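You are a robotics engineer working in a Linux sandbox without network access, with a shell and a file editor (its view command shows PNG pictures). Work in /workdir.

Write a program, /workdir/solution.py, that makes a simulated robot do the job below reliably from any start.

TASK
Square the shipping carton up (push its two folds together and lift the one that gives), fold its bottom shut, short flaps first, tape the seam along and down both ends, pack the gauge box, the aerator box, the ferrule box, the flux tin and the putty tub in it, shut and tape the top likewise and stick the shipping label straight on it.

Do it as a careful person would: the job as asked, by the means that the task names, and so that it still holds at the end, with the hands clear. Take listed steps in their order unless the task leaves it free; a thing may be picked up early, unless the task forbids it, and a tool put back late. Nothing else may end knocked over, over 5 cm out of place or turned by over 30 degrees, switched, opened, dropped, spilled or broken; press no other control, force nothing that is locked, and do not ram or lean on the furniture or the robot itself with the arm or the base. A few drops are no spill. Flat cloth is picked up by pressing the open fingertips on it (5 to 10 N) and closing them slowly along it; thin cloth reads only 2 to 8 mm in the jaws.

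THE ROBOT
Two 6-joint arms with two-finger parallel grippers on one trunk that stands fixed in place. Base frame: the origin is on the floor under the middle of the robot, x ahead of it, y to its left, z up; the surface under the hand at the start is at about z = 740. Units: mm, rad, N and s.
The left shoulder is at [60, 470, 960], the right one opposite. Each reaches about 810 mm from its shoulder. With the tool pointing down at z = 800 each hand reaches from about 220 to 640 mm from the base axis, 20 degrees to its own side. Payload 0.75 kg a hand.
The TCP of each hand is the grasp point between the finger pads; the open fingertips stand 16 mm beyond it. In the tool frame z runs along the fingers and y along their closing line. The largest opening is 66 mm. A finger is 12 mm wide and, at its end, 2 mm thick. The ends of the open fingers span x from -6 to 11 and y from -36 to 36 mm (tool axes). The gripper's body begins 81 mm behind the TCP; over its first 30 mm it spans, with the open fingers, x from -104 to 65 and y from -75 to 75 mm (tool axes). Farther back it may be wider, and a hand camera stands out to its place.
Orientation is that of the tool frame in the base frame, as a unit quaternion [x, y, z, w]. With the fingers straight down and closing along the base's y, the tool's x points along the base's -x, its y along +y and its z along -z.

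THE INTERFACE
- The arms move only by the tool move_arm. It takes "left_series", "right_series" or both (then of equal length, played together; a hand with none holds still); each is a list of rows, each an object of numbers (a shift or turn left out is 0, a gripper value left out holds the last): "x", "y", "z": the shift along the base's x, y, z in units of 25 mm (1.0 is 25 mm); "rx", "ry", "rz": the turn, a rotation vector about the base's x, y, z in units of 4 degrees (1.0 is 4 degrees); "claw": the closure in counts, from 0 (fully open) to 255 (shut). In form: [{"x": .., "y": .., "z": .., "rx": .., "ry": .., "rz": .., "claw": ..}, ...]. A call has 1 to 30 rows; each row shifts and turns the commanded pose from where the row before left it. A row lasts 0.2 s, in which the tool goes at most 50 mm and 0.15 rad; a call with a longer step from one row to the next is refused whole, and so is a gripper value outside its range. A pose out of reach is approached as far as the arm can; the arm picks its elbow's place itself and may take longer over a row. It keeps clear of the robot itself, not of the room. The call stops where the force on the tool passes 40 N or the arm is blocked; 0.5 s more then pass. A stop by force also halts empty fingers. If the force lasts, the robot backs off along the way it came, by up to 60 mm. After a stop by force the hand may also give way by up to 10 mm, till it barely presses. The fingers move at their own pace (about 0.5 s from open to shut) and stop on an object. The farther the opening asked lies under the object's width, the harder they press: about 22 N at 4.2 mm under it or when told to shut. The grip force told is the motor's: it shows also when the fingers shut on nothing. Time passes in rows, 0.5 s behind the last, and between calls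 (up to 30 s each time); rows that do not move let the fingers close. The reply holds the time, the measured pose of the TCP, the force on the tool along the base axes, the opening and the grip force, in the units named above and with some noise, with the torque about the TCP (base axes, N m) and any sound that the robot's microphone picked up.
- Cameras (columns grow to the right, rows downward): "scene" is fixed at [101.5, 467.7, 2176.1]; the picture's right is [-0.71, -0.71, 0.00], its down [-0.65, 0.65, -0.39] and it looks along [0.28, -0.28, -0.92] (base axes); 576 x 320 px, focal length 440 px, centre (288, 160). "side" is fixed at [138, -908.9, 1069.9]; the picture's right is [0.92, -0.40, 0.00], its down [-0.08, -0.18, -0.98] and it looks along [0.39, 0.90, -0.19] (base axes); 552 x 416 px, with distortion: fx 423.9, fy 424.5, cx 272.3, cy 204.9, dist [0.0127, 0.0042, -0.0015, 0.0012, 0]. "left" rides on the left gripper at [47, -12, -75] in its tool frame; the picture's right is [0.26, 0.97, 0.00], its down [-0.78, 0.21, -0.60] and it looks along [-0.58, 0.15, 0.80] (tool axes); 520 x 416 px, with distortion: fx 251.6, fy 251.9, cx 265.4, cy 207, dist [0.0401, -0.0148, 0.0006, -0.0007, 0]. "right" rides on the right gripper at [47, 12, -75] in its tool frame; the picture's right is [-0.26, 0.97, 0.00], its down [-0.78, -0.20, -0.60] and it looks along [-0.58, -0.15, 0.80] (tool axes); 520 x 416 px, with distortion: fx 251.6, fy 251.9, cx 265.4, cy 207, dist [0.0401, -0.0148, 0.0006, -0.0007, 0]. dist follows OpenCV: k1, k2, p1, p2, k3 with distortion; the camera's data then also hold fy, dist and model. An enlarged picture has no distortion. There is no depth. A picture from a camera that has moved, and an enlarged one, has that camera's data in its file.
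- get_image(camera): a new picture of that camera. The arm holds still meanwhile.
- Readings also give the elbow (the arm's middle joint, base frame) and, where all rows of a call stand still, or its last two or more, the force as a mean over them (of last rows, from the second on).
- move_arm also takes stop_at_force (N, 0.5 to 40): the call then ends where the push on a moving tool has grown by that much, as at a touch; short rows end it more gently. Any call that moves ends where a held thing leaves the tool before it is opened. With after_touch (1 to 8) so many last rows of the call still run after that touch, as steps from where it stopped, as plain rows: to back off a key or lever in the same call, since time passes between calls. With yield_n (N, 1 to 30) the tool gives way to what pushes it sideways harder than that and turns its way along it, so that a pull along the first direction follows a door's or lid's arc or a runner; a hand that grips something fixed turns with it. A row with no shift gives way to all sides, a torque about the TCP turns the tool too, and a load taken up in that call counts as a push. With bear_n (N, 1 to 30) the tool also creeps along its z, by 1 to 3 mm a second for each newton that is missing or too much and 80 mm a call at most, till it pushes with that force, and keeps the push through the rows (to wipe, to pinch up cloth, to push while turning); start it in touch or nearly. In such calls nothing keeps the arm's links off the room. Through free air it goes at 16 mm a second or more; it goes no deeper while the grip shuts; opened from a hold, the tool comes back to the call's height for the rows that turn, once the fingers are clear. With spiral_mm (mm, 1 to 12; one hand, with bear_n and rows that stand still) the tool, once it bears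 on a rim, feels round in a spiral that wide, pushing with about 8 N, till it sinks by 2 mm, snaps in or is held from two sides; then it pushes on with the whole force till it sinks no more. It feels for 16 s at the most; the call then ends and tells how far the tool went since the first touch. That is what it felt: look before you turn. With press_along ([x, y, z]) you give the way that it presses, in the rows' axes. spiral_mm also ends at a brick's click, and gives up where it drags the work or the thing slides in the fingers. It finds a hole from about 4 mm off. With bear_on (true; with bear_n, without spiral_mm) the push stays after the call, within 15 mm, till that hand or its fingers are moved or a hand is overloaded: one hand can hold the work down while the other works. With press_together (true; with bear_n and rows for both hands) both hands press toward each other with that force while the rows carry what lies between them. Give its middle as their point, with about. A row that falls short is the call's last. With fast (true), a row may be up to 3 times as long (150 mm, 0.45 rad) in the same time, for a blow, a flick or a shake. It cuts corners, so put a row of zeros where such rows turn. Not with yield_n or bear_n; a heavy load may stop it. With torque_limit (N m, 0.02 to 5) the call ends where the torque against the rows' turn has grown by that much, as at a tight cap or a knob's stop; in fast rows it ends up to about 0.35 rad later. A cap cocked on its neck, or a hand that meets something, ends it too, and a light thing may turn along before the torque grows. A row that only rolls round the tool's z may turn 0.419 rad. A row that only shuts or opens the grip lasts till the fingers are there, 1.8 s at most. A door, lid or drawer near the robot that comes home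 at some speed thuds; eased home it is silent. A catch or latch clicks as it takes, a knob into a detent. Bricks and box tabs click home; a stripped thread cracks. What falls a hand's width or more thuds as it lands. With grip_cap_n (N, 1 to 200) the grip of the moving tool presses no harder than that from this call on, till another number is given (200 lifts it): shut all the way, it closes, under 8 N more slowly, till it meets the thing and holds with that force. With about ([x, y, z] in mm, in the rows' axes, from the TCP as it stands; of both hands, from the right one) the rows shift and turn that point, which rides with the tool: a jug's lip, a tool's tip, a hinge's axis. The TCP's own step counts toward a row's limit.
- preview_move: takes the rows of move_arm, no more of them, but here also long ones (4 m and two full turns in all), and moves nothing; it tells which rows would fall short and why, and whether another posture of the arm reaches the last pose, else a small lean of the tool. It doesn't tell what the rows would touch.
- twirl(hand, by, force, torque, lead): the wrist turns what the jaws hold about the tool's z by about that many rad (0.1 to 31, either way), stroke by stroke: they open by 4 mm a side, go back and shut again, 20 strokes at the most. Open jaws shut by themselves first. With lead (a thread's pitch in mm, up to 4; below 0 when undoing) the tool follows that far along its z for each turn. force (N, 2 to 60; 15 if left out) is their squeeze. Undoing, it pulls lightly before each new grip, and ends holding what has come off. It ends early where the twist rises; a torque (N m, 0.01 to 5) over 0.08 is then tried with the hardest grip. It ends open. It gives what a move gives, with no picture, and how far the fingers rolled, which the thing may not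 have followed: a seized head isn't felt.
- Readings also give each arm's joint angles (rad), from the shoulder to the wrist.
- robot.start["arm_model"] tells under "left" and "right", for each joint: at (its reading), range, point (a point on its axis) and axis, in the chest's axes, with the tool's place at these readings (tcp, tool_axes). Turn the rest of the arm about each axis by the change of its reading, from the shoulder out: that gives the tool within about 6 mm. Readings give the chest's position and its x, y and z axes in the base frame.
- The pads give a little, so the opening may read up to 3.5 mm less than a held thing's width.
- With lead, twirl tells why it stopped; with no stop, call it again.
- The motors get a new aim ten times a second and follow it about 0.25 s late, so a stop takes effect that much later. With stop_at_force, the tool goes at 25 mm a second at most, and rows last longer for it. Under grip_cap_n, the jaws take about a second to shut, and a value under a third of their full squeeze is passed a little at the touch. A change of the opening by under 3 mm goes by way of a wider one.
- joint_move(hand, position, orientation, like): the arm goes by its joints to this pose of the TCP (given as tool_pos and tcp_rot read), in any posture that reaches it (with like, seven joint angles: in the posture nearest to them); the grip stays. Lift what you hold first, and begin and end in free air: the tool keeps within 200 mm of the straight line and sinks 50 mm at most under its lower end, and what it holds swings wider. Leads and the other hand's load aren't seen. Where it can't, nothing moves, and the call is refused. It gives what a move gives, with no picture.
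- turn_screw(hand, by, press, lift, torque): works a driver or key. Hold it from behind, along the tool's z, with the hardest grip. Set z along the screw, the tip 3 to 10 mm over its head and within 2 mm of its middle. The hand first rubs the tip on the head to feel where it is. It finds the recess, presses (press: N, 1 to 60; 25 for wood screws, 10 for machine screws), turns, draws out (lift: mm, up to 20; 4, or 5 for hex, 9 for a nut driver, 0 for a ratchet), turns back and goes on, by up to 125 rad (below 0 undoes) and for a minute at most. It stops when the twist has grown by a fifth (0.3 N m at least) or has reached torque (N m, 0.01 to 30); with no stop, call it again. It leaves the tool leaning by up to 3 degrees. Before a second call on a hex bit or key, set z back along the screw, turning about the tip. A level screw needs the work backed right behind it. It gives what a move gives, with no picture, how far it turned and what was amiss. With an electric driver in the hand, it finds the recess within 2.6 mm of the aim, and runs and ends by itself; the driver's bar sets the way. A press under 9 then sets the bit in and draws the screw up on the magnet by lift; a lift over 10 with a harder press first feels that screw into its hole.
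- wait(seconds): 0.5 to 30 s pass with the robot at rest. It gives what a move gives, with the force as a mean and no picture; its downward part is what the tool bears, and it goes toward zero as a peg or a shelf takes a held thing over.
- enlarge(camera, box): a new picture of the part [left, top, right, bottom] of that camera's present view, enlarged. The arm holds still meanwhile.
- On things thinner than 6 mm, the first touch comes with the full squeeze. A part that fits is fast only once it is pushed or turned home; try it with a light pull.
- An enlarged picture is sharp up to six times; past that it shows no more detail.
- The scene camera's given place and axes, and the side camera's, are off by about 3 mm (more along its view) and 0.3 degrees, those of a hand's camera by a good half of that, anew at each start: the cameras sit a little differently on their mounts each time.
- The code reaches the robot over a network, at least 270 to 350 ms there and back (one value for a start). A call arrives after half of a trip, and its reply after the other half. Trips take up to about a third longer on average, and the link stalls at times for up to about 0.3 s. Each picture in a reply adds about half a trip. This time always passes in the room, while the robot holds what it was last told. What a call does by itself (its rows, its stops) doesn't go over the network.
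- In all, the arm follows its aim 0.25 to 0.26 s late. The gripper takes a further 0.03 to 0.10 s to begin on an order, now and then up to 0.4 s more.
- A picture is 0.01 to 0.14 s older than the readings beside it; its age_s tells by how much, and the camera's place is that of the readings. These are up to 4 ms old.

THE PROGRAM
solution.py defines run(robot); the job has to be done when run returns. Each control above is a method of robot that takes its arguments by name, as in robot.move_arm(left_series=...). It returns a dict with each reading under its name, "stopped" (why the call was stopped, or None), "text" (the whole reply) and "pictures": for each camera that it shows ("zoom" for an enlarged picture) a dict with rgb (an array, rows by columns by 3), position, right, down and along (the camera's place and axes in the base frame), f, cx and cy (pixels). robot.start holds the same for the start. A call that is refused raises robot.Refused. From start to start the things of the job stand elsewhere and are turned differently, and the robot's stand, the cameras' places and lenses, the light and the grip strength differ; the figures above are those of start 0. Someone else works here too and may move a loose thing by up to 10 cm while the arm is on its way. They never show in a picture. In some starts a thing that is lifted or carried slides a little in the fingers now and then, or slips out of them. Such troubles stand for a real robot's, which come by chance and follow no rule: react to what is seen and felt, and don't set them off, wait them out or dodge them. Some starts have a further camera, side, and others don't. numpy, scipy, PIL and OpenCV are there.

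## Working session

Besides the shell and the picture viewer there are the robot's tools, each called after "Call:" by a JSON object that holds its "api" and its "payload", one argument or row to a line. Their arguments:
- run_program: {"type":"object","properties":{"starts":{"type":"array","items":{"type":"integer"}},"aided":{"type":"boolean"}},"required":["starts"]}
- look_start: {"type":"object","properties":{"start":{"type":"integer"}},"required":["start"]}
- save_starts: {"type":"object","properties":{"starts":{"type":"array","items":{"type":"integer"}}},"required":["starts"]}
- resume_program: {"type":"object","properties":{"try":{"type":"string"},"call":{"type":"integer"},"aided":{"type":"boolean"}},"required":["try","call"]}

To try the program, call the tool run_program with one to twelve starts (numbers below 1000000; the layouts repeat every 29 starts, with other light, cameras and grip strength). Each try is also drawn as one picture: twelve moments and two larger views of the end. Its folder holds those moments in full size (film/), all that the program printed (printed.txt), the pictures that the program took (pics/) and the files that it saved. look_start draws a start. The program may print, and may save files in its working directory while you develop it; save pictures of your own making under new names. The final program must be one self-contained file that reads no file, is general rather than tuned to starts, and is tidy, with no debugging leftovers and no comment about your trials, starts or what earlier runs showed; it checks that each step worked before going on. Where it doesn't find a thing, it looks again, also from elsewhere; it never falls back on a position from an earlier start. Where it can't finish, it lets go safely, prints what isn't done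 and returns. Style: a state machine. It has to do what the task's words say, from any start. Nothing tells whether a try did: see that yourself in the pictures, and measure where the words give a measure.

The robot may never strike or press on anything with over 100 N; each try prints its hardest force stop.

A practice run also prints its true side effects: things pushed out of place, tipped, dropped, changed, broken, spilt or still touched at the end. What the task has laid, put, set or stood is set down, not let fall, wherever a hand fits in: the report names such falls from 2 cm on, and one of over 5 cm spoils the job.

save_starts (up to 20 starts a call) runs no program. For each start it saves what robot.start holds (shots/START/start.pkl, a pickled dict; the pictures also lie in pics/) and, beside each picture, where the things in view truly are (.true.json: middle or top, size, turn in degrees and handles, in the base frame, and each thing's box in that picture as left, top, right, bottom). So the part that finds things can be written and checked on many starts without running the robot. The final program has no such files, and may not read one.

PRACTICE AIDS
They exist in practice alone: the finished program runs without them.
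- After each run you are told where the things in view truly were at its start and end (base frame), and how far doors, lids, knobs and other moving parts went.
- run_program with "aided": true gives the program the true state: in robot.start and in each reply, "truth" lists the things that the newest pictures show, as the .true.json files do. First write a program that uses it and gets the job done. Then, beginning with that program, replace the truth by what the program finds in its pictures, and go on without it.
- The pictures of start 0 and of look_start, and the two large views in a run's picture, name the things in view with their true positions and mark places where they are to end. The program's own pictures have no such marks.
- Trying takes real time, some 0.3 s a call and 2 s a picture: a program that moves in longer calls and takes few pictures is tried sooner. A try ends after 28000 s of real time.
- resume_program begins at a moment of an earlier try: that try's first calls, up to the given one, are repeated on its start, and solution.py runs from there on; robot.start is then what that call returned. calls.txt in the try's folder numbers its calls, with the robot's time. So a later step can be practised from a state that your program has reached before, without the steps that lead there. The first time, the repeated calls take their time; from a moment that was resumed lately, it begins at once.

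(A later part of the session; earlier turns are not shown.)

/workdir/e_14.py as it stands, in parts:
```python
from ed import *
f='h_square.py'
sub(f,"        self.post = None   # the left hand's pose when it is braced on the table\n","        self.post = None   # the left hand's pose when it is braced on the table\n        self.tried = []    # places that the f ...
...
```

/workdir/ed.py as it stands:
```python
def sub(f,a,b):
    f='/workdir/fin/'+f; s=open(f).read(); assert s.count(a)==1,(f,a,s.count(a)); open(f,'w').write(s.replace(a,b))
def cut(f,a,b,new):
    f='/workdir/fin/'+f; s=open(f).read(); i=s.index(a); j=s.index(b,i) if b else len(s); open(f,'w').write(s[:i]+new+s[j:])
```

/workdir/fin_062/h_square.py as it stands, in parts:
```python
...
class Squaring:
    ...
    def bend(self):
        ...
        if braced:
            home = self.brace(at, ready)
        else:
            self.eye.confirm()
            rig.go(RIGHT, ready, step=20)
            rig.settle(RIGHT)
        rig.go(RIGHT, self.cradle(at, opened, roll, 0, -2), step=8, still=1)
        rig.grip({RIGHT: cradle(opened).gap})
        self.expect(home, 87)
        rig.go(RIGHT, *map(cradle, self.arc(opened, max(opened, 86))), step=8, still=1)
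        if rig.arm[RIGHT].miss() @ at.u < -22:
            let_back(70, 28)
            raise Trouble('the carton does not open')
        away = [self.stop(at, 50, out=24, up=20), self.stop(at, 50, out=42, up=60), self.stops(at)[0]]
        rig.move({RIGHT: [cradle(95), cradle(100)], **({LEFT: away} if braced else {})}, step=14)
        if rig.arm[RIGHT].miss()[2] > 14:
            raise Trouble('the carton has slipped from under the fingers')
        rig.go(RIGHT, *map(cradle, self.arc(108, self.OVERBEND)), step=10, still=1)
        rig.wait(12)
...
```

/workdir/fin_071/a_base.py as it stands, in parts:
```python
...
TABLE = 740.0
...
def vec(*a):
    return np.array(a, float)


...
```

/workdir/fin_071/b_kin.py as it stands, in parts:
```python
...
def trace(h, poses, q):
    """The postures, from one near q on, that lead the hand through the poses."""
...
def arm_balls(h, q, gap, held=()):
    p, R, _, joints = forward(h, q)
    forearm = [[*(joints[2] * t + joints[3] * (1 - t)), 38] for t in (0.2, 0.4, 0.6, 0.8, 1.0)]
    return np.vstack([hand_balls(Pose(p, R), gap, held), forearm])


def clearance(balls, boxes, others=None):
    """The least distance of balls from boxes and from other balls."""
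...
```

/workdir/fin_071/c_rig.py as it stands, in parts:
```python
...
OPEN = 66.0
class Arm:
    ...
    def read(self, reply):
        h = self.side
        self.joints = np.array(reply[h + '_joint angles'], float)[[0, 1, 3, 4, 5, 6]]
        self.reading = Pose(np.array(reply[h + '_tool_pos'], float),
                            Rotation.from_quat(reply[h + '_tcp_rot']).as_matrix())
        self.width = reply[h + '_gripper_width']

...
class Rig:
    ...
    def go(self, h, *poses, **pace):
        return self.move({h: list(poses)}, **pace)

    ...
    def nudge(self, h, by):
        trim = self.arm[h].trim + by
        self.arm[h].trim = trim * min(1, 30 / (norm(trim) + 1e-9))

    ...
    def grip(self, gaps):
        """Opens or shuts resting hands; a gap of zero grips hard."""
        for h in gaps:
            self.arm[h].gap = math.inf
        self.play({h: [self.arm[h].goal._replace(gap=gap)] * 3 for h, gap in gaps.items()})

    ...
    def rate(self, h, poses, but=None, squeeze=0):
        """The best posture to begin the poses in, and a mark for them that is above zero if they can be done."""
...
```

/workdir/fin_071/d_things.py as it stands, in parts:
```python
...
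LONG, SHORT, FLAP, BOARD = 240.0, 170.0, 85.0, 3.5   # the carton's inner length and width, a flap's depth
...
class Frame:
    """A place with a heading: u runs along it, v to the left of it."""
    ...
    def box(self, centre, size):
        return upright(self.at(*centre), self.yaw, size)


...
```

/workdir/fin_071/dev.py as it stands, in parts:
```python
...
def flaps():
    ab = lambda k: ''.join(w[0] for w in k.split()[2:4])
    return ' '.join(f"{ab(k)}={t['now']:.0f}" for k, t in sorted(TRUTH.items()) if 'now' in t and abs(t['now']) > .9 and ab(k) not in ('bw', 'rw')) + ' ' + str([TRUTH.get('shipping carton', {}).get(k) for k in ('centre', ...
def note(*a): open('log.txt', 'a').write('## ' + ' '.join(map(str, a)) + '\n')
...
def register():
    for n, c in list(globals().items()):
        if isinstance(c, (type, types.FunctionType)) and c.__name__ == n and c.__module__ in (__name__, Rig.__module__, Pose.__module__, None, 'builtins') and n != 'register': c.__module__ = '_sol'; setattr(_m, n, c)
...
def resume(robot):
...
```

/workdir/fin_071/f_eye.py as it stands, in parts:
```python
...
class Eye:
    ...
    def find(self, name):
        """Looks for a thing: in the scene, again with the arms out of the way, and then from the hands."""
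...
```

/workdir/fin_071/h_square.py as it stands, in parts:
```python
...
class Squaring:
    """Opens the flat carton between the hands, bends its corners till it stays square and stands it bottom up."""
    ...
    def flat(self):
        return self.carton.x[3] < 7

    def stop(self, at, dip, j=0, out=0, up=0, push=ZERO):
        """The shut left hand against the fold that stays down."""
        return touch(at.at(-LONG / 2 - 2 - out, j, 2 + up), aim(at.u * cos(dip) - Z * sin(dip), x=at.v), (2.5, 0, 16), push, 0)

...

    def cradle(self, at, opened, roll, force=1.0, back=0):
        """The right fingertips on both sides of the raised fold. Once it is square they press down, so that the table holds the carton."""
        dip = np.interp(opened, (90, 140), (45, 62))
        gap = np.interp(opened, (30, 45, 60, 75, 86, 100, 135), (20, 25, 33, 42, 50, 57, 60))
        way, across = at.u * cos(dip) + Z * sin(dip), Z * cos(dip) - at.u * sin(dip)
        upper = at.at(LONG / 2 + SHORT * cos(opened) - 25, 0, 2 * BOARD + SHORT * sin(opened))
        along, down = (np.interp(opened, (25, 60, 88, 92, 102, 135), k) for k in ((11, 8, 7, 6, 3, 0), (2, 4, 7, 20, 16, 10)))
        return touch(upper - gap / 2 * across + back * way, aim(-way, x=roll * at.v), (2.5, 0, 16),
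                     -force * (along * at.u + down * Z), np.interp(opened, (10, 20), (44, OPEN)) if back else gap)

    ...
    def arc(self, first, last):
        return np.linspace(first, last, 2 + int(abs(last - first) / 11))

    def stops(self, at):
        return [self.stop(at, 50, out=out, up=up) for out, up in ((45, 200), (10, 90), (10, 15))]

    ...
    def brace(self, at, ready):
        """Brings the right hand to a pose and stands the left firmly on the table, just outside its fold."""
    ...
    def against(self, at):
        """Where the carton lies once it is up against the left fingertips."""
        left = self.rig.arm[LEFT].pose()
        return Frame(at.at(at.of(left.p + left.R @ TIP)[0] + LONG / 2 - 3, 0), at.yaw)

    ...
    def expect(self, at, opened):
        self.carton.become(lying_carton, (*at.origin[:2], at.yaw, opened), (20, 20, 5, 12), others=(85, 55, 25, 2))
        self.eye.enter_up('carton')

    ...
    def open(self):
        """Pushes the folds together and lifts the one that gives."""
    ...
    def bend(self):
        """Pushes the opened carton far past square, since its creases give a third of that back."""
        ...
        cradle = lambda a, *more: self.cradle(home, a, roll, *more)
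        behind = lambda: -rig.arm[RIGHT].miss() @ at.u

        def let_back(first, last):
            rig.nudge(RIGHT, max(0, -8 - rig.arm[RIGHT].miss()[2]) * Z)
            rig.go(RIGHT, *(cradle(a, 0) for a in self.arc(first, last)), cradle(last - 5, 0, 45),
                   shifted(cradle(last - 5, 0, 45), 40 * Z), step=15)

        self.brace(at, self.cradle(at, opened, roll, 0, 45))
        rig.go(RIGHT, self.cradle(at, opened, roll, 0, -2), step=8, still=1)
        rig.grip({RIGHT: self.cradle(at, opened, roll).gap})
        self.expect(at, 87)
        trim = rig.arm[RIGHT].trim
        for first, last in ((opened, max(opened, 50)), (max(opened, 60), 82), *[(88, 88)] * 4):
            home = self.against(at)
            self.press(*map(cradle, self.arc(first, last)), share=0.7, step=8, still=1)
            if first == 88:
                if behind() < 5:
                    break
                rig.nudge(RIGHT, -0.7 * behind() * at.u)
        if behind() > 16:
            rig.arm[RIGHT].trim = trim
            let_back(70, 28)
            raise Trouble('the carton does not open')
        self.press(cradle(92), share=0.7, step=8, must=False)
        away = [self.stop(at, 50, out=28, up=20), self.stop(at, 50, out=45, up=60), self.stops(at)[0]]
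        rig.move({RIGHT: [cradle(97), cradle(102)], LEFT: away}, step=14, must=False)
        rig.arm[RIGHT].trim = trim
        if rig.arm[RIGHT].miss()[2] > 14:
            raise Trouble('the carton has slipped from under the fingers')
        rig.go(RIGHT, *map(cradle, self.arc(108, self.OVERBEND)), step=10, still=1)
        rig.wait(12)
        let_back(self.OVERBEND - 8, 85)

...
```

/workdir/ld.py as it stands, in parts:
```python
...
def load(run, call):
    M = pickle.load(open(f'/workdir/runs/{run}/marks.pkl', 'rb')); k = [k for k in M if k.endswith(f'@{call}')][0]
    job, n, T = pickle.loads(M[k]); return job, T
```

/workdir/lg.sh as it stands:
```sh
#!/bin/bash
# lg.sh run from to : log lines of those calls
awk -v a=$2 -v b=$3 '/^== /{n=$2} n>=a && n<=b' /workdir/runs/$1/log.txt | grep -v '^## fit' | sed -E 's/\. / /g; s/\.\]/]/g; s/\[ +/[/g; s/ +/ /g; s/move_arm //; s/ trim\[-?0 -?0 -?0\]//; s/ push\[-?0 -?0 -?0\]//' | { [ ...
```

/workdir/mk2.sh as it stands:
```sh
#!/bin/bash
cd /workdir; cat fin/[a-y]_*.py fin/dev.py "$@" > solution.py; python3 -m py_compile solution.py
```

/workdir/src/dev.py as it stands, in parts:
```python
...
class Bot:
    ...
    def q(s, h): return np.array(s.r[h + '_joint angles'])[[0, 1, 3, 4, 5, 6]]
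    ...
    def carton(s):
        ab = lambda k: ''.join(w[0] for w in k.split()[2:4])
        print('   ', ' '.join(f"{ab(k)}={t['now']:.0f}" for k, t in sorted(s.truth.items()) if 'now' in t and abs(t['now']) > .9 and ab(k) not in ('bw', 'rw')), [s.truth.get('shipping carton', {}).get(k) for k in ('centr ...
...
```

```bash
cd /workdir && cat fin/g_items.py
```

```text
# ---------------------------------------------------------------- the five items

PACKING_PLACE = Frame(vec(390, 50, TABLE), 0)
FLOOR = TABLE + 2 * BOARD
# Where each item goes in the carton (along, across, height of its foot); the hand's body has to fit between the flaps.
SLOTS = {'gauge box': (-40, 33, 0), 'aerator box': (30, 38, 0), 'ferrule box': (30, -33, 0),
         'putty tub': (-40, -42, 0), 'flux tin': (-40, 33, 36)}
Grasp = namedtuple('Grasp', 'R cost')   # the hand's orientation in the item's axes


class Packing:
    """Sets the items aside, where the left hand reaches them from straight above, and later into the carton."""

    PADS = vec(2, 0, 8)
    LEEWAY = 14   # of the jaws' opening on an item, which may lie askew in them
    REACH = 578   # of the left hand pointing down, from its shoulder

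    def __init__(self, rig, eye):
        self.rig, self.eye = rig, eye
        self.foot = dict.fromkeys(ITEMS, TABLE)   # the height that each item stands at
        self.extent = None                        # the least x and the most y at which the table is known to bear an item
        self.verge = 285                          # the y from which on an item is out of the way; less if room is short
        self.lanes = []                           # room that is to stay free for a hand
        self.holding, self.packed = {}, []
        self.failed = []                          # items with the grasps that missed them

    def place(self, name):
        return self.eye.things[name].frame(self.foot[name])

    def item(self, name):
        """An item as it lies now."""
        item, lie = ITEMS[name], round(self.eye.things[name].x[3])
        return Item(item.colour, item.size[list(LIES[lie])], item.round and not lie)

    def take_down(self, name, at, tumbled=False):
        thing = self.eye.things[name]
        self.foot[name] = at.origin[2]
        thing.become(lying_item(ITEMS[name], at.origin[2]), (*at.origin[:2], at.yaw, thing.x[3]), thing.spread)
        if tumbled:
            thing.spread, thing.turns = (10, 10, 8, 0.01), range(0, 180, 10)
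            thing.others = [(lie,) for lie in range(len(LIES) - ITEMS[name].round)]
        self.eye.enter_up(name)

    def hand(self, name, at, R, back=0, up=0, gap=None):
        R = rot(Z, at.yaw) @ R
        return touch(at.at(0, 0, self.item(name).size[2] - 8 + up) - back * R[:, 2], R, self.PADS, gap=gap)

    def grasps(self, name, slanting):
        """The hand straight above an item; or also tilted, rolled and askew, to reach farther."""
        item = self.item(name)
        tilts = (0, 15, -15, 30, -30, 42, -42, 52, -52) if slanting else (0,)
        rolls = (0, 14, -14, 26, -26) if slanting and not item.round else (0,)
        skews = (0, 15, -15) if slanting and not item.round and item.size[1] < 50 else (0,)
        found = []
        for yaw, tilt, roll, skew in itertools.product(range(0, 360, 30 if item.round else 180), tilts, rolls, skews):
            R = rot(Z, yaw + skew) @ rot(X, roll) @ rot(Y, tilt) @ aim(-Z, x=X)
            misses = sum(other == name and angle(R, tried) < 5 for other, tried in self.failed)
            found.append(Grasp(R, abs(tilt) / 600 + abs(skew) / 200 + abs(roll) / 150 + 0.1 * max(misses - 1, 0)))
        return sorted(found, key=lambda grasp: grasp.cost)

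    def approach(self, name, at, R):
        gap = min(OPEN, self.item(name).size[1] + 22)
        return [self.hand(name, at, R, 40, 60, gap), self.hand(name, at, R, 15, 25, gap), self.hand(name, at, R, gap=gap)]

    def choose(self, h, name, slanting):
        """The mark of the best grasp, above zero if it can be done, and that grasp."""
        best = -9, -9, None
        for R, cost in self.grasps(name, slanting):
            if best[0] > 0.12 - cost / 3:
                break
            mark = self.rig.rate(h, self.approach(name, self.place(name), R), (name, 'table'), 4)[0]
            best = max(best, (min(mark, 0.12) - cost / 3 - (mark < 0), mark, R), key=lambda entry: entry[0])
        return best[1:]

    def pick(self, h, name, slanting):
        """Lifts an item; tells whether the hand could get at it."""
        rig, eye = self.rig, self.eye
        seen = False
        for attempt in range(4):
            if not seen:
                eye.find(name)
            expected, (mark, R) = self.place(name), self.choose(h, name, slanting)
            if mark < -0.05:
                return False
            rig.enter(h, self.approach(name, expected, R))
            rig.settle(h, rounds=1)
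            rig.wait(0.5)
            seen = eye.glance(name, h, 25)
            if (seen or attempt == 2) and self.place(name).apart(expected, 40) < 15:
                break
        else:
            raise Trouble(f'the {name} does not keep its place')
        _, over, down = self.approach(name, self.place(name), R)
        rig.go(h, over, step=20)
        rig.settle(h)
        rig.go(h, down, step=8, still=1)
        rig.settle(h, rounds=1)
        if rig.arm[h].miss()[2] < -10 or not rig.clasp(h, self.item(name).size[1], self.LEEWAY):
            self.failed.append((name, R))
            rig.grip({h: OPEN})
            rig.go(h, shifted(down, 90 * Z)._replace(gap=None))
            raise Trouble(f'the fingers missed the {name}')
        at, size = self.place(name), self.item(name).size
        if not self.item(name).round:
            R = aim(R[:, 2] * (1, 0, 1), y=Y * R[1, 1])   # the jaws line a box up
        self.holding[h] = name, R
        rig.room.pop(name, None)
        reach = size[0] / 2 - size[2] / 2
        centres = [(self.PADS + vec(k * reach, 0, 8 - size[2] / 2) @ R) for k in (-1, 0, 1)]
        rig.arm[h].held, rig.arm[h].weight = (np.column_stack([centres, [max(size[1:]) / 2] * 3]),), 1.0
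        rig.go(h, shifted(down, 70 * Z)._replace(gap=None), step=15)
        self.check(h)
        return True

    def has(self, h):
        """Whether a hand holds an item; one that has slipped out is written off."""
        if h in self.holding and not self.rig.holds(h, self.item(self.holding[h][0]).size[1], self.LEEWAY):
            name = self.holding.pop(h)[0]
            self.rig.arm[h].let_go()
            self.take_down(name, Frame(level(self.rig.arm[h].pose().p, TABLE), 0), tumbled=True)
        return h in self.holding

    def check(self, h):
        name = self.holding[h][0]
        if not self.has(h):
            raise Trouble(f'the {name} has slipped out of the fingers')

    def put(self, h, at, *way):
        """Sets the held item down at a place, by way of some poses, and goes back that way."""
        rig, (name, R) = self.rig, self.holding[h]
        rig.go(h, *way, self.hand(name, at, R, up=22), step=15)
        rig.settle(h)
        self.check(h)
        rig.go(h, self.hand(name, at, R, up=0.5), step=6, still=2)
        rig.grip({h: min(OPEN, self.item(name).size[1] + 9)})
        del self.holding[h]
        rig.arm[h].let_go()
        self.take_down(name, at)
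        rig.go(h, self.hand(name, at, R, 10, 25), *way[::-1], step=20, must=False)

    def handy(self, p, spare=0):
        """Whether a place is under the left hand and, till the carton stands, off the ground that it needs."""
        aside = p[1] >= min(self.verge, 825 - p[0]) + spare or not self.flat()
        return aside and norm((p - shoulder(LEFT))[:2]) <= self.REACH - spare

    def flat(self):
        return self.eye.things['carton'].shape is lying_carton

    def spots(self, name):
        """Free and handy places for an item, the best first."""
        near, left = self.extent
        size, boxes = self.item(name).size, self.rig.obstacles((name, 'table', 'trunk')) + self.lanes
        outline = CIRCLE[::2] if self.item(name).round else np.array([[i, j, 0] for i in (-1, -0.5, 0, 0.5, 1) for j in (-1, 0, 1)])
        found = []
        for x, y, yaw in itertools.product(np.arange(near, 640, 8), np.arange(max(left, 292), 190, -12), (90, 0)):
            at = Frame(vec(x, y, TABLE), yaw)
            if self.handy(at.origin, 6):
                points = at.at(0, 0, 3) + (outline * size * (0.5, 0.5, 0)) @ rot(Z, yaw).T
                room = min(distance(points, box).min() for box in boxes)
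                found.append((min(room, 22) - 0.03 * x + 0.03 * min(y, 360) - 3 * (yaw == 0), room, at))
        return [at for _, room, at in sorted(found, key=lambda entry: -entry[0]) if room > 4]

    def relays(self, h):
        """Places on the flat carton, from which the left hand can take an item anew."""
        carton, best = self.eye.things['carton'].frame(), vec(390, 20 if h == RIGHT else 150, TABLE)
        on = [Frame(carton.at(i, j, 13), yaw) for i in range(-70, 200, 30) for j in (-60, -20, 20) for yaw in (50, 0, 90)]
        return sorted(on, key=lambda at: norm(at.origin - best))

    def lay_down(self, h):
        """Puts what a hand holds at a handy place; else on the flat carton, or back where it was."""
        rig, (name, R) = self.rig, self.holding[h]
        spots = (self.spots(name) if h == LEFT else []) + (self.relays(h) if self.flat() and self.foot[name] == TABLE else [])
        held, rig.arm[h].held = rig.arm[h].held, ()
        turned = (Frame(at.origin, at.yaw + turn) for at in spots for turn in range(0, 360, 45 if self.item(name).round else 180))
        plans = ((at, [self.hand(name, at, R, up=up, gap=self.item(name).size[1] + 9) for up in (70, 0)]) for at in turned)
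        at = next((at for at, plan in plans if rig.rate(h, plan, ('table',), 4)[0] > 0.02), self.place(name))
        rig.arm[h].held = held
        high = self.hand(name, at, R, up=75)
        rig.travel(h, rig.rate(h, [high, self.hand(name, at, R)])[1])
        self.put(h, at, high)
        if h == RIGHT:
            self.eye.rest(RIGHT)

    def empty_hands(self):
        for h in SIDES:
            if self.has(h):
                self.lay_down(h)

    def drag(self, name):
        """Draws an item nearer with the fingertips on top of it, the way that has most room."""
        rig, at, size = self.rig, self.place(name), self.item(name).size
        boxes, straight = rig.obstacles((name, 'table', 'trunk')), bearing(at.origin - shoulder(LEFT))
        room = lambda way: min(distance(at.at(0, 0, 4) - np.outer((35, 70), way), box).min() for box in boxes)
        out, way = heading(straight), max((heading(straight + k) for k in (0, -25, 25, -50, 50)), key=lambda k: min(room(k), 45))

        def plan(dip):
            pose = lambda back, up, force=0: touch(at.at(0, 0, size[2] + up) - back * way, lean(out, dip), (5, 0, 16), -force * Z, 20)
            return [pose(0, 70), pose(0, 15), pose(0, 0, 5), pose(75, 0, 5), pose(75, 60)]

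        plans = [plan(dip) for dip in (55, 45, 35)]
        _, over, down, nearer, up = plans[rig.enter(LEFT, *plans, but=(name, 'table'))]
        rig.go(LEFT, over, step=15)
        rig.settle(LEFT)
        rig.go(LEFT, down, nearer, up, step=8)
        self.take_down(name, Frame(at.origin - 70 * way, at.yaw))
        self.eye.rest(LEFT)

    def fetch(self, name):
        """Brings an item to a handy place, or nearer to one; the right hand passes on what is out of the left's reach."""
        got = self.pick(LEFT, name, True)
        if not got and self.flat() and self.pick(RIGHT, name, True):
            self.lay_down(RIGHT)
            got = self.pick(LEFT, name, True)
        if got:
            self.lay_down(LEFT)
        else:
            self.drag(name)

    def clear(self, lane):
        """Moves aside the items that are in the carton's way or in a hand's lane, and the far ones that there is room for."""
        self.empty_hands()
        places = np.array([self.eye.find(name).origin for name in ITEMS])
        self.extent = self.extent or (min(places[:, 0].min(), STANDING_PLACE.origin[0] - 40), places[:, 1].max() + 30)
        self.lanes, moves = [lane], Counter()
        far = lambda name: self.place(name).origin[0] > 600

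        def astray(name):
            if self.handy(self.place(name).origin) and self.foot[name] == TABLE:
                return not moves[name] and distance(self.eye.things[name].points(), lane).min() < 0
            return moves[name] < 4

        while names := [name for name in ITEMS if astray(name) and (self.spots(name) or not far(name) and self.verge > 200)]:
            name = min(names, key=lambda name: (far(name), norm(self.place(name).origin - shoulder(LEFT))))
            if self.spots(name):
                moves[name] += 1
                self.fetch(name)
            else:
                self.verge -= 30
        self.lanes = []
        if max(self.foot.values()) > TABLE:
            raise Trouble('an item still lies on the carton')

    def next_item(self):
        """The one in the hand, else one that the hand gets at from straight above; the one that goes on top comes last."""
        if self.has(LEFT) and self.holding[LEFT][1][2, 2] < -0.99:
            return self.holding[LEFT][0]
        self.empty_hands()
        left = [name for name in SLOTS if name not in self.packed]
        return next((name for name in left[:-1] if self.choose(LEFT, name, False)[0] > 0), left[0])

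    def inside(self, name):
        """Whether an item has fallen into the carton: it is seen there, or it fell there and is seen nowhere else."""
        within = lambda: np.all(np.abs(self.eye.things['carton'].frame().of(self.place(name).origin)[:2]) < (END, SIDE))
        if within():
            self.eye.rest(*SIDES)
            self.eye.glance(name, SCENE, 380, True)
        return within()

    def pack(self, name):
        rig, (i, j, z) = self.rig, SLOTS[name]
        if z:   # on the lower of the two items that it has room on
            under = min(('gauge box', 'putty tub'), key=lambda other: self.item(other).size[2])
            i, j, z = *SLOTS[under][:2], self.item(under).size[2]
        if not self.has(LEFT):
            if self.inside(name):
                self.packed.append(name)
                rig.room.pop(name, None)
                return
            if not self.pick(LEFT, name, False):
                self.fetch(name)
                return
        carton = self.eye.find('carton')
        R = self.holding[LEFT][1]
        yaw = carton.yaw + math.copysign(90, j) - bearing(R[:, 0])
        at = Frame(carton.at(i, j, FLOOR - TABLE + z), yaw)
        way = [self.hand(name, Frame(carton.at(*over), yaw), R) for over in
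               ((min(0.4 * i, 0) - 5, max(0.6 * j, -5) + 5, 205), (0.8 * i, 0.8 * j, FLOOR - TABLE + z + 48))]
        rig.enter(LEFT, way + [self.hand(name, at, R)])
        self.check(LEFT)
        self.eye.confirm()
        rig.settle(LEFT, rounds=1)
        self.put(LEFT, at, *way)
        self.packed.append(name)
        rig.room.pop(name)
```

```bash
cd /workdir && cat > e_15.py <<'E'
from ed import *
f='h_square.py'
sub(f,"""        gap = np.interp(opened, (30, 45, 60, 75, 86, 100, 135), (20, 25, 33, 42, 50, 57, 60))
""","""        gap = (20, 30, 39, 49, 58)[np.searchsorted((48, 66, 80, 95), opened)]   # a small step would go by way of a wide opening
""")
sub(f,"return self.carton.x[3] < 7","return self.carton.x[3] < 11")
sub(f,"""        self.expect(at, 87)
        trim = rig.arm[RIGHT].trim
""","""        trim = rig.arm[RIGHT].trim
""")
sub(f,"""            self.press(*map(cradle, self.arc(first, last)), share=0.7, step=8, still=1)
""","""            if not self.press(*map(cradle, self.arc(first, last)), share=0.7, step=8, still=1, must=False):
                self.press(cradle(last), share=0.7, step=5, still=1, must=False)
""")
sub(f,"""        self.press(cradle(92), share=0.7, step=8, must=False)
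""","""        self.expect(home, 87)
        self.press(cradle(92), share=0.7, step=8, must=False)
""")
sub(f,"""        rig.go(RIGHT, *map(cradle, self.arc(108, self.OVERBEND)), step=10, still=1)
""","""        rig.go(RIGHT, *map(cradle, self.arc(108, self.OVERBEND)), step=10, still=1, must=False)
""")
E
python3 e_15.py; cat > exp/b2.py <<'E'
register()
def run(robot):
    job, state = resume(robot); HAS_SIDE[0] = True
    _press = Squaring.press
    def press(self, *a, **k):
        r = _press(self, *a, **k); note(flaps()); return r
    Squaring.press = press
    job.eye.find('carton'); job.squaring.bend(); job.eye.find('carton')
E
./mk2.sh exp/b2.py
cat > t74.py <<'E'
exec(open('ld.py').read())
job,T=load('071_start225',134); q=job.squaring
at=Frame(vec(450,50,TABLE),-97); plan=[*q.stops(at),q.stop(at,50,out=10),q.stop(at, 50, out=28, up=20), q.stop(at, 50, out=45, up=60)]
m,q0=job.rig.rate(LEFT,plan); balls=np.vstack([arm_balls(LEFT,k,0,()) for k in trace(LEFT,plan,q0)])
for j in range(-140,141,20):
    print(f'{j:5d}',' '.join(f'{min(99,clearance(balls,[at.box((-LONG/2-i,j,19),(2,2,38))])):3.0f}' for i in range(0,260,20)))
E
python3 t74.py
```

```text
 -140  77  62  50  40  35  35  40  49  61  75  88  99  99
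 -120  70  55  41  31  25  24  30  40  53  68  82  98  99
 -100  67  51  37  26  19  19  25  36  50  65  79  95  99
  -80  66  52  38  27  20  20  26  36  50  61  73  87  99
  -60  50  40  34  32  27  27  26  29  36  46  60  76  93
  -40  33  23  15  13  20  14   6  12  21  35  51  69  87
  -20  18   6  -2  -6   6   4 -12   1  14  29  47  66  84
    0   8  -6  -9 -15   1   6  -6   4  16  31  48  67  85
   20  18   9   2  -1   8   5  -8   3  15  30  48  67  85
   40  35  27  20  16  15  17  11  16  25  37  53  71  88
   60  53  42  28  18  17  25  31  34  40  49  63  79  95
   80  65  50  37  29  28  35  46  53  57  65  76  90  99
  100  75  61  50  44  44  49  58  70  76  82  92  99  99
  120  87  75  67  62  61  65  73  83  94  99  99  99  99
  140  99  91  84  80  79  83  89  98  99  99  99  99  99
```

Call:
{"api": "resume_program", "payload": {
  "try": "071_start206",
  "call": 141,
  "aided": true
}}

```text
start 206: the program ran to its end; ended at 360 s after 18 calls; force stops 0; side effects: none; picture: runs/074_start206/film.png
truly, at the start (base frame, mm): shipping carton middle [452.0, 60.0, 742.0], turned -105.0 degrees; gauge box middle [454.0, 269.0, 758.0], turned -134.0 degrees; shipping carton inside top [409.0, 72.0, 828.0], turned -105.0 degrees; aerator box middle [305.0, 434.0, 755.0], turned 174.0 degrees; ferrule box middle [653.0, 153.0, 754.0], turned 51.0 degrees; flux tin middle [407.0, 416.0, 752.0], turned 152.0 degrees; putty tub middle [514.0, 388.0, 759.0], turned 75.0 degrees; shipping label middle [682.0, -294.0, 815.0], turned -99.0 degrees; shipping carton back bottom flap middle [318.0, -80.0, 752.0], turned to 0.0 degrees (shut 90.0, open 0.0); shipping carton front bottom flap middle [361.0, 84.0, 742.0], turned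 to 0.0 degrees (shut 90.0, open 0.0); shipping carton left bottom flap middle [374.0, 117.0, 749.0], turned to 0.0 degrees (shut 90.0, open 0.0); shipping carton back wall middle [409.0, -104.0, 752.0], turned to 178.0 degrees (shut 90.0, open 0.0); shipping carton right bottom flap middle [313.0, -115.0, 745.0], turned to -0.0 degrees (shut 90.0, open 0.0); shipping carton left wall middle [461.0, 94.0, 749.0], turned to 2.0 degrees (shut 90.0, open 0.0); shipping carton back top flap middle [500.0, -128.0, 752.0], turned to 0.0 degrees (shut 90.0, open 0.0); shipping carton front top flap middle [543.0, 37.0, 742.0], turned to 0.0 degrees (shut 90.0, open 0.0)
truly, at the end (base frame, mm): shipping carton middle [471.0, 83.0, 742.0], turned -104.0 degrees; gauge box middle [302.0, 344.0, 758.0], turned -89.0 degrees; shipping carton inside top [427.0, 93.0, 828.0], turned -104.0 degrees; aerator box middle [305.0, 434.0, 755.0], turned 174.0 degrees; ferrule box middle [381.0, 329.0, 754.0], turned 91.0 degrees; flux tin middle [407.0, 416.0, 752.0], turned 152.0 degrees; putty tub middle [514.0, 388.0, 759.0], turned 75.0 degrees; shipping label middle [682.0, -294.0, 815.0], turned -99.0 degrees; shipping carton left wall middle [498.0, 197.0, 829.0], turned to 86.9 degrees (shut 90.0, open 0.0); shipping carton right wall middle [441.0, -40.0, 828.0], turned to 86.9 degrees (shut 90.0, open 0.0); shipping carton left bottom flap middle [411.0, 218.0, 829.0], turned to 0.0 degrees (shut 90.0, open 0.0); shipping carton left top flap middle [586.0, 175.0, 829.0], turned to 0.1 degrees (shut 90.0, open 0.0); shipping carton right bottom flap middle [353.0, -19.0, 828.0], turned to 0.0 degrees (shut 90.0, open 0.0); shipping carton back wall middle [468.0, 74.0,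 915.0], turned to 93.1 degrees (shut 90.0, open 0.0); shipping carton right top flap middle [528.0, -61.0, 828.0], turned to -0.0 degrees (shut 90.0, open 0.0); shipping carton back bottom flap middle [377.0, 96.0, 915.0], turned to 0.0 degrees (shut 90.0, open 0.0)
truly, parts that move: shipping carton back bottom flap turns from 90 (shut) to 0 (open) degrees: 0 at the start, 0 to 0 on the way, 0 at the end; shipping carton front bottom flap turns from 90 (shut) to 0 (open) degrees: 0 at the start, 0 to 0.4 on the way, 0.3 at the end; shipping carton left bottom flap turns from 90 (shut) to 0 (open) degrees: 0 at the start, 0 to 0 on the way, 0 at the end; shipping carton back wall turns from 90 (shut) to 0 (open) degrees: 178 at the start, 45 to 178 on the way, 93.1 at the end; shipping carton right bottom flap turns from 90 (shut) to 0 (open) degrees: -0 at the start, -0 to -0 on the way, 0 at the end; shipping carton left wall turns from 90 (shut) to 0 (open) degrees: 2 at the start, 2 to 135 on the way, 86.9 at the end; shipping carton back top flap turns from 90 (shut) to 0 (open) degrees: 0 at the start, 0 to 0 on the way, 0 at the end; shipping carton front top flap turns from 90 (shut) to 0 (open) degrees: 0 at the start, 0 to 0.1 on the way, 0.1 at the end
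```

```bash
cd /workdir && Q=1 ./lg.sh 074_start206 149 200 | cut -c1-370
```

```text
149 7 r t318.6 | r p[410 -176 796] miss[-1 -3 1] r0 trim[0 1 2] F[-5 -3 4] w66.0 q[0.43 0.46 2.13 1.59 0.61 -0.71]
150 3 r t321.1 | r p[411 -175 797] miss[-2 -4 0] r0 trim[0 1 2] F[-5 -3 2] w21.4 q[0.43 0.46 2.13 1.6 0.61 -0.72]
151 17 rl t325.4 | l p[499 200 740] miss[0 2 2] r0 trim[-1 -3 1] F[-0 8 18] push[-1 -6 -14] w0.1 q[0.26 0.86 1.47 -2.2 -1 -0.55] | r p[421 -115 865] miss[4 -5 2] r1 trim[0 1 2] F[-3 -10 -3] push[2 9 -3] w37.8 q[0.56 0.36 1.95 1.25 0.58 -0.2 ] |## lw=48 [[465.0, 81.0, 743.0], -105.0, 1]
152 14 rl t329.6 | l p[499 200 740] miss[0 2 2] r0 trim[-1 -3 1] F[4 6 17] push[-1 -5 -14] w0.1 q[0.26 0.86 1.47 -2.2 -1 -0.55] | r p[439 -40 897] miss[4 -6 1] r1 trim[0 1 2] F[-8 -10 8] push[2 7 -6] w55.0 q[0.68 0.45 1.66 0.96 0.58 0.23] |## lw=81 [[465.0, 79.0, 742.0], -104.0, 0]
153 5 rl t331.5 | l p[499 200 740] miss[0 2 2] r0 trim[-1 -3 1] F[0 7 16] push[-1 -5 -14] w0.1 q[0.26 0.86 1.47 -2.2 -1 -0.55] | r p[443 -24 901] miss[4 -5 -1] r1 trim[0 1 2] F[-8 -10 9] push[2 7 -7] w50.7 q[0.7 0.48 1.6 0.93 0.58 0.29] |## lw=90 [[465.0, 79.0, 742.0], -104.0, 0]
154 4 rl t333.2 | l p[500 201 740] miss[-0 1 2] r1 trim[-1 -3 1] F[1 7 14] push[-1 -4 -14] w0.1 q[0.25 0.86 1.47 -2.19 -1 -0.55] | r p[448 -20 900] miss[2 2 -1] r1 trim[0 1 2] F[-16 -22 27] push[1 6 -20] w51.8 q[0.71 0.51 1.54 0.84 0.62 0.37] |## lw=93 [[466.0, 75.0, 743.0], -104.0, 0]
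155 18 rl t337.7 | l p[508 241 939] miss[-1 -3 3] r1 trim[-1 -3 1] F[-1 1 -4] w0.1 q[0.17 0.51 1.36 -2.35 -1.37 -0.24] | r p[455 12 892] miss[1 -6 2] r0 trim[0 1 2] F[-1 -2 15] push[1 3 -16] w61.1 q[0.76 0.61 1.37 0.66 0.65 0.59]
156 12 r t341.1 | r p[480 83 854] miss[-4 3 -1] r0 trim[0 1 2] F[-8 -12 13] push[0 0 -10] w58.7 q[0.85 1.11 0.46 0.27 1.14 1.05]
157 wait t354.0
158 20 r t359.0 | r p[435 -79 968] miss[-1 -0 4] r0 trim[0 1 2] F[2 1 -5] w66.1 q[0.62 0.26 1.7 0.81 0.72 0.39]
159 enlarge scene |## spot carton True [472.5 66.3 -103.6 92.6] true [471.0, 83.0, 742.0] -104.0 lw=87 
```

```bash
cd /workdir && cat > e_16.py <<'E'
from ed import *
f='h_square.py'
sub(f,"""    def cradle(self, at, opened, roll, force=1.0, back=0):
""","""    def jaws(self, opened):
        return np.interp(opened, (30, 45, 60, 75, 86, 100, 135), (20, 25, 33, 42, 50, 57, 60))

    def cradle(self, at, opened, roll, force=1.0, back=0):
""")
sub(f,"""        dip = np.interp(opened, (90, 140), (45, 62))
        gap = (20, 30, 39, 49, 58)[np.searchsorted((48, 66, 80, 95), opened)]   # a small step would go by way of a wide opening
""","""        dip, gap = np.interp(opened, (90, 140), (45, 62)), self.jaws(opened)
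""")
sub(f,"np.interp(opened, (10, 20), (44, OPEN)) if back else gap)","np.interp(opened, (10, 20), (44, OPEN)) if back else None)")
cut(f,"        self.brace(at, self.cradle(at, opened, roll, 0, 45))","        if behind() > 16:","""        def widen(a):
            \"\"\"A smaller step would go by way of a wide opening, in which the fold slips deep and is then crushed.\"\"\"
            if self.jaws(a) > rig.arm[RIGHT].width:
                rig.grip({RIGHT: max(self.jaws(a), rig.arm[RIGHT].width + 5)})

        self.brace(at, self.cradle(at, opened, roll, 0, 45))
        rig.go(RIGHT, self.cradle(at, opened, roll, 0, -2), step=8, still=1)
        rig.grip({RIGHT: self.jaws(opened)})
        trim = rig.arm[RIGHT].trim
        for first, last in np.maximum(((0, 45), (55, 70), (80, 82), *[(88, 88)] * 4), opened):
            home = self.against(at)
            if not self.press(*map(cradle, self.arc(first, last)), share=0.7, step=8, still=1, must=False):
                self.press(cradle(last), share=0.7, step=5, still=1, must=False)
            if last < 88:
                widen(last + 11)
            elif behind() < 5:
                break
            else:
                rig.nudge(RIGHT, -0.7 * behind() * at.u)
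""")
E
python3 e_16.py; sed -n '/def bend/,/def turned/p' fin/h_square.py; ./mk2.sh exp/b2.py
```

```text
    def bend(self):
        """Pushes the opened carton far past square, since its creases give a third of that back."""
        rig, at, seen = self.rig, self.carton.frame(), self.carton.x[3]
        opened = min(seen, self.AJAR) if seen < 28 else seen
        roll = (1, -1)[rig.enter(RIGHT, *(self.cradles(at, opened, roll) for roll in (1, -1)), but=('carton',))]
        cradle = lambda a, *more: self.cradle(home, a, roll, *more)
        behind = lambda: -rig.arm[RIGHT].miss() @ at.u

        def let_back(first, last):
            rig.nudge(RIGHT, max(0, -8 - rig.arm[RIGHT].miss()[2]) * Z)
            rig.go(RIGHT, *(cradle(a, 0) for a in self.arc(first, last)), cradle(last - 5, 0, 45),
                   shifted(cradle(last - 5, 0, 45), 40 * Z), step=15)

        def widen(a):
            """A smaller step would go by way of a wide opening, in which the fold slips deep and is then crushed."""
            if self.jaws(a) > rig.arm[RIGHT].width:
                rig.grip({RIGHT: max(self.jaws(a), rig.arm[RIGHT].width + 5)})

        self.brace(at, self.cradle(at, opened, roll, 0, 45))
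        rig.go(RIGHT, self.cradle(at, opened, roll, 0, -2), step=8, still=1)
        rig.grip({RIGHT: self.jaws(opened)})
        trim = rig.arm[RIGHT].trim
        for first, last in np.maximum(((0, 45), (55, 70), (80, 82), *[(88, 88)] * 4), opened):
            home = self.against(at)
            if not self.press(*map(cradle, self.arc(first, last)), share=0.7, step=8, still=1, must=False):
                self.press(cradle(last), share=0.7, step=5, still=1, must=False)
            if last < 88:
                widen(last + 11)
            elif behind() < 5:
                break
            else:
                rig.nudge(RIGHT, -0.7 * behind() * at.u)
        if behind() > 16:
            rig.arm[RIGHT].trim = trim
            let_back(70, 28)
            raise Trouble('the carton does not open')
        self.expect(home, 87)
        self.press(cradle(92), share=0.7, step=8, must=False)
        away = [self.stop(at, 50, out=28, up=20), self.stop(at, 50, out=45, up=60), self.stops(at)[0]]
        rig.move({RIGHT: [cradle(97), cradle(102)], LEFT: away}, step=14, must=False)
        rig.arm[RIGHT].trim = trim
        if rig.arm[RIGHT].miss()[2] > 14:
            raise Trouble('the carton has slipped from under the fingers')
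        rig.go(RIGHT, *map(cradle, self.arc(108, self.OVERBEND)), step=10, still=1, must=False)
        rig.wait(12)
        let_back(self.OVERBEND - 8, 85)

    def turned(self, h, start, k, hold, lift=15, **more):
```

Call:
{"api": "resume_program", "payload": {
  "try": "071_start206",
  "call": 141,
  "aided": true
}}

```text
start 206: the program ran to its end; ended at 367 s after 23 calls; force stops 0; side effects: none; picture: runs/075_start206/film.png
truly, at the start (base frame, mm): shipping carton middle [452.0, 60.0, 742.0], turned -105.0 degrees; gauge box middle [454.0, 269.0, 758.0], turned -134.0 degrees; shipping carton inside top [409.0, 72.0, 828.0], turned -105.0 degrees; aerator box middle [305.0, 434.0, 755.0], turned 174.0 degrees; ferrule box middle [653.0, 153.0, 754.0], turned 51.0 degrees; flux tin middle [407.0, 416.0, 752.0], turned 152.0 degrees; putty tub middle [514.0, 388.0, 759.0], turned 75.0 degrees; shipping label middle [682.0, -294.0, 815.0], turned -99.0 degrees; shipping carton back bottom flap middle [318.0, -80.0, 752.0], turned to 0.0 degrees (shut 90.0, open 0.0); shipping carton front bottom flap middle [361.0, 84.0, 742.0], turned to 0.0 degrees (shut 90.0, open 0.0); shipping carton left bottom flap middle [374.0, 117.0, 749.0], turned to 0.0 degrees (shut 90.0, open 0.0); shipping carton back wall middle [409.0, -104.0, 752.0], turned to 178.0 degrees (shut 90.0, open 0.0); shipping carton right bottom flap middle [313.0, -115.0, 745.0], turned to -0.0 degrees (shut 90.0, open 0.0); shipping carton left wall middle [461.0, 94.0, 749.0], turned to 2.0 degrees (shut 90.0, open 0.0); shipping carton back top flap middle [500.0, -128.0, 752.0], turned to 0.0 degrees (shut 90.0, open 0.0); shipping carton front top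 flap middle [543.0, 37.0, 742.0], turned to 0.0 degrees (shut 90.0, open 0.0)
truly, at the end (base frame, mm): shipping carton middle [466.0, 82.0, 742.0], turned -103.0 degrees; gauge box middle [302.0, 344.0, 758.0], turned -89.0 degrees; shipping carton inside top [423.0, 92.0, 828.0], turned -103.0 degrees; aerator box middle [305.0, 434.0, 755.0], turned 174.0 degrees; ferrule box middle [381.0, 329.0, 754.0], turned 91.0 degrees; flux tin middle [407.0, 416.0, 752.0], turned 152.0 degrees; putty tub middle [514.0, 388.0, 759.0], turned 75.0 degrees; shipping label middle [682.0, -294.0, 815.0], turned -99.0 degrees; shipping carton left wall middle [493.0, 201.0, 829.0], turned to 89.8 degrees (shut 90.0, open 0.0); shipping carton left top flap middle [581.0, 181.0, 829.0], turned to 0.0 degrees (shut 90.0, open 0.0); shipping carton right wall middle [440.0, -37.0, 829.0], turned to 89.8 degrees (shut 90.0, open 0.0); shipping carton left bottom flap middle [406.0, 221.0, 829.0], turned to -0.0 degrees (shut 90.0, open 0.0); shipping carton back wall middle [466.0, 82.0, 915.0], turned to 90.2 degrees (shut 90.0, open 0.0); shipping carton right bottom flap middle [352.0, -17.0, 828.0], turned to 0.0 degrees (shut 90.0, open 0.0); shipping carton right top flap middle [527.0, -56.0, 828.0], turned to -0.0 degrees (shut 90.0, open 0.0); shipping carton back top flap middle [558.0, 61.0, 915.0], turned to 0.2 degrees (shut 90.0, open 0.0)
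truly, parts that move: shipping carton back bottom flap turns from 90 (shut) to 0 (open) degrees: 0 at the start, 0 to 0.2 on the way, 0.2 at the end; shipping carton front bottom flap turns from 90 (shut) to 0 (open) degrees: 0 at the start, 0 to 0.4 on the way, 0.2 at the end; shipping carton left bottom flap turns from 90 (shut) to 0 (open) degrees: 0 at the start, 0 to 0 on the way, -0 at the end; shipping carton back wall turns from 90 (shut) to 0 (open) degrees: 178 at the start, 45 to 178 on the way, 90.2 at the end; shipping carton right bottom flap turns from 90 (shut) to 0 (open) degrees: -0 at the start, -0 to -0 on the way, 0 at the end; shipping carton left wall turns from 90 (shut) to 0 (open) degrees: 2 at the start, 2 to 135 on the way, 89.8 at the end; shipping carton back top flap turns from 90 (shut) to 0 (open) degrees: 0 at the start, 0 to 0.2 on the way, 0.2 at the end; shipping carton front top flap turns from 90 (shut) to 0 (open) degrees: 0 at the start, 0 to 0.1 on the way, 0.1 at the end
```

```bash
cd /workdir && ./lg.sh 075_start206 149 200 | cut -c1-300
```

```text
149 7 r t318.6 | r p[411 -175 796] miss[-1 -3 1] r0 trim[0 1 2] F[-5 -3 4] w66.0
150 3 r t320.5 | r p[412 -175 797] miss[-2 -4 0] r0 trim[0 1 2] F[-3 -2 1] w21.4
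151 18 rl t325.0 | l p[507 209 740] miss[-8 -7 2] r1 trim[1 -3 1] F[-3 12 17] push[-2 -6 -14] w0.1 | r p[427 -123 864] miss[-4 -4 -5] r1 trim[0 1 2] F[-3 -11 2] push[2 9 -3] w24.3 |## lw=47 [[468.0, 90.0, 742.0], -104.0, 0]
152 3 r t326.9 | r p[416 -112 864] miss[7 -15 -6] r1 trim[0 1 2] F[-4 -7 -0] push[2 9 -3] w33.7
153 11 rl t330.0 | l p[505 205 740] miss[-5 -3 2] r1 trim[1 -3 1] F[-1 8 16] push[-1 -5 -14] w0.1 | r p[436 -61 900] miss[0 -10 -7] r1 trim[0 1 2] F[-7 -9 8] push[2 7 -5] w33.8 |## lw=75 [[466.0, 86.0, 742.0], -104.0, 0]
154 3 r t332.4 | r p[437 -62 901] miss[-0 -9 -8] r1 trim[0 1 2] F[-2 -1 -1] push[2 7 -5] w47.1
155 6 rl t334.5 | l p[505 205 740] miss[-5 -3 2] r1 trim[1 -3 1] F[3 6 16] push[-1 -5 -14] w0.1 | r p[441 -33 900] miss[3 -7 -1] r0 trim[0 1 2] F[-6 -9 7] push[2 7 -6] w49.0 |## lw=83 [[466.0, 85.0, 742.0], -104.0, 0]
156 3 r t336.8 | r p[442 -34 900] miss[2 -6 -1] r1 trim[0 1 2] F[-2 -2 -0] push[2 7 -6] w54.5
157 5 rl t338.7 | l p[505 205 740] miss[-5 -3 2] r1 trim[1 -3 1] F[-4 8 17] push[-1 -5 -14] w0.1 | r p[445 -18 899] miss[3 -6 -0] r1 trim[0 1 2] F[-4 -10 7] push[2 7 -7] w56.2 |## lw=89 [[466.0, 85.0, 742.0], -104.0, 0]
158 4 rl t340.4 | l p[505 205 740] miss[-6 -3 2] r1 trim[1 -3 1] F[8 8 11] push[-1 -4 -14] w0.1 | r p[448 -15 899] miss[2 1 -1] r1 trim[0 1 2] F[-15 -24 26] push[1 6 -20] w56.2 |## lw=91 [[466.0, 83.0, 742.0], -104.0, 0]
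159 18 rl t344.9 | l p[508 238 940] miss[-1 -1 2] r1 trim[1 -3 1] F[-2 1 -4] w0.1 | r p[455 19 894] miss[2 -7 1] r1 trim[0 1 2] F[-0 -1 15] push[1 3 -16] w56.6
160 12 r t347.2 | r p[459 52 854] miss[17 38 -2] r3 trim[0 1 2] F[10 12 1] push[0 0 -10] w54.5 | !! stopped in row 7 (right hand): the held thing left the tool; the commanded pose is now the measured one
161 5 lr t349.1 | l p[508 237 942] miss[-0 -0 -0] r1 trim[1 -3 1] F[-0 1 -2] w0.1 | r p[479 84 855] miss[-2 6 -3] r1 trim[0 1 2] F[-4 -6 13] push[0 0 -10] w54.5
162 wait t361.9
163 18 r t366.4 | r p[434 -81 970] miss[1 4 0] r1 trim[0 1 2] F[0 1 -5] w66.1
164 enlarge scene |## spot carton True [470.9 75.6 -102.6 92.2] true [466.0, 82.0, 742.0] -103.0 lw=90 
```

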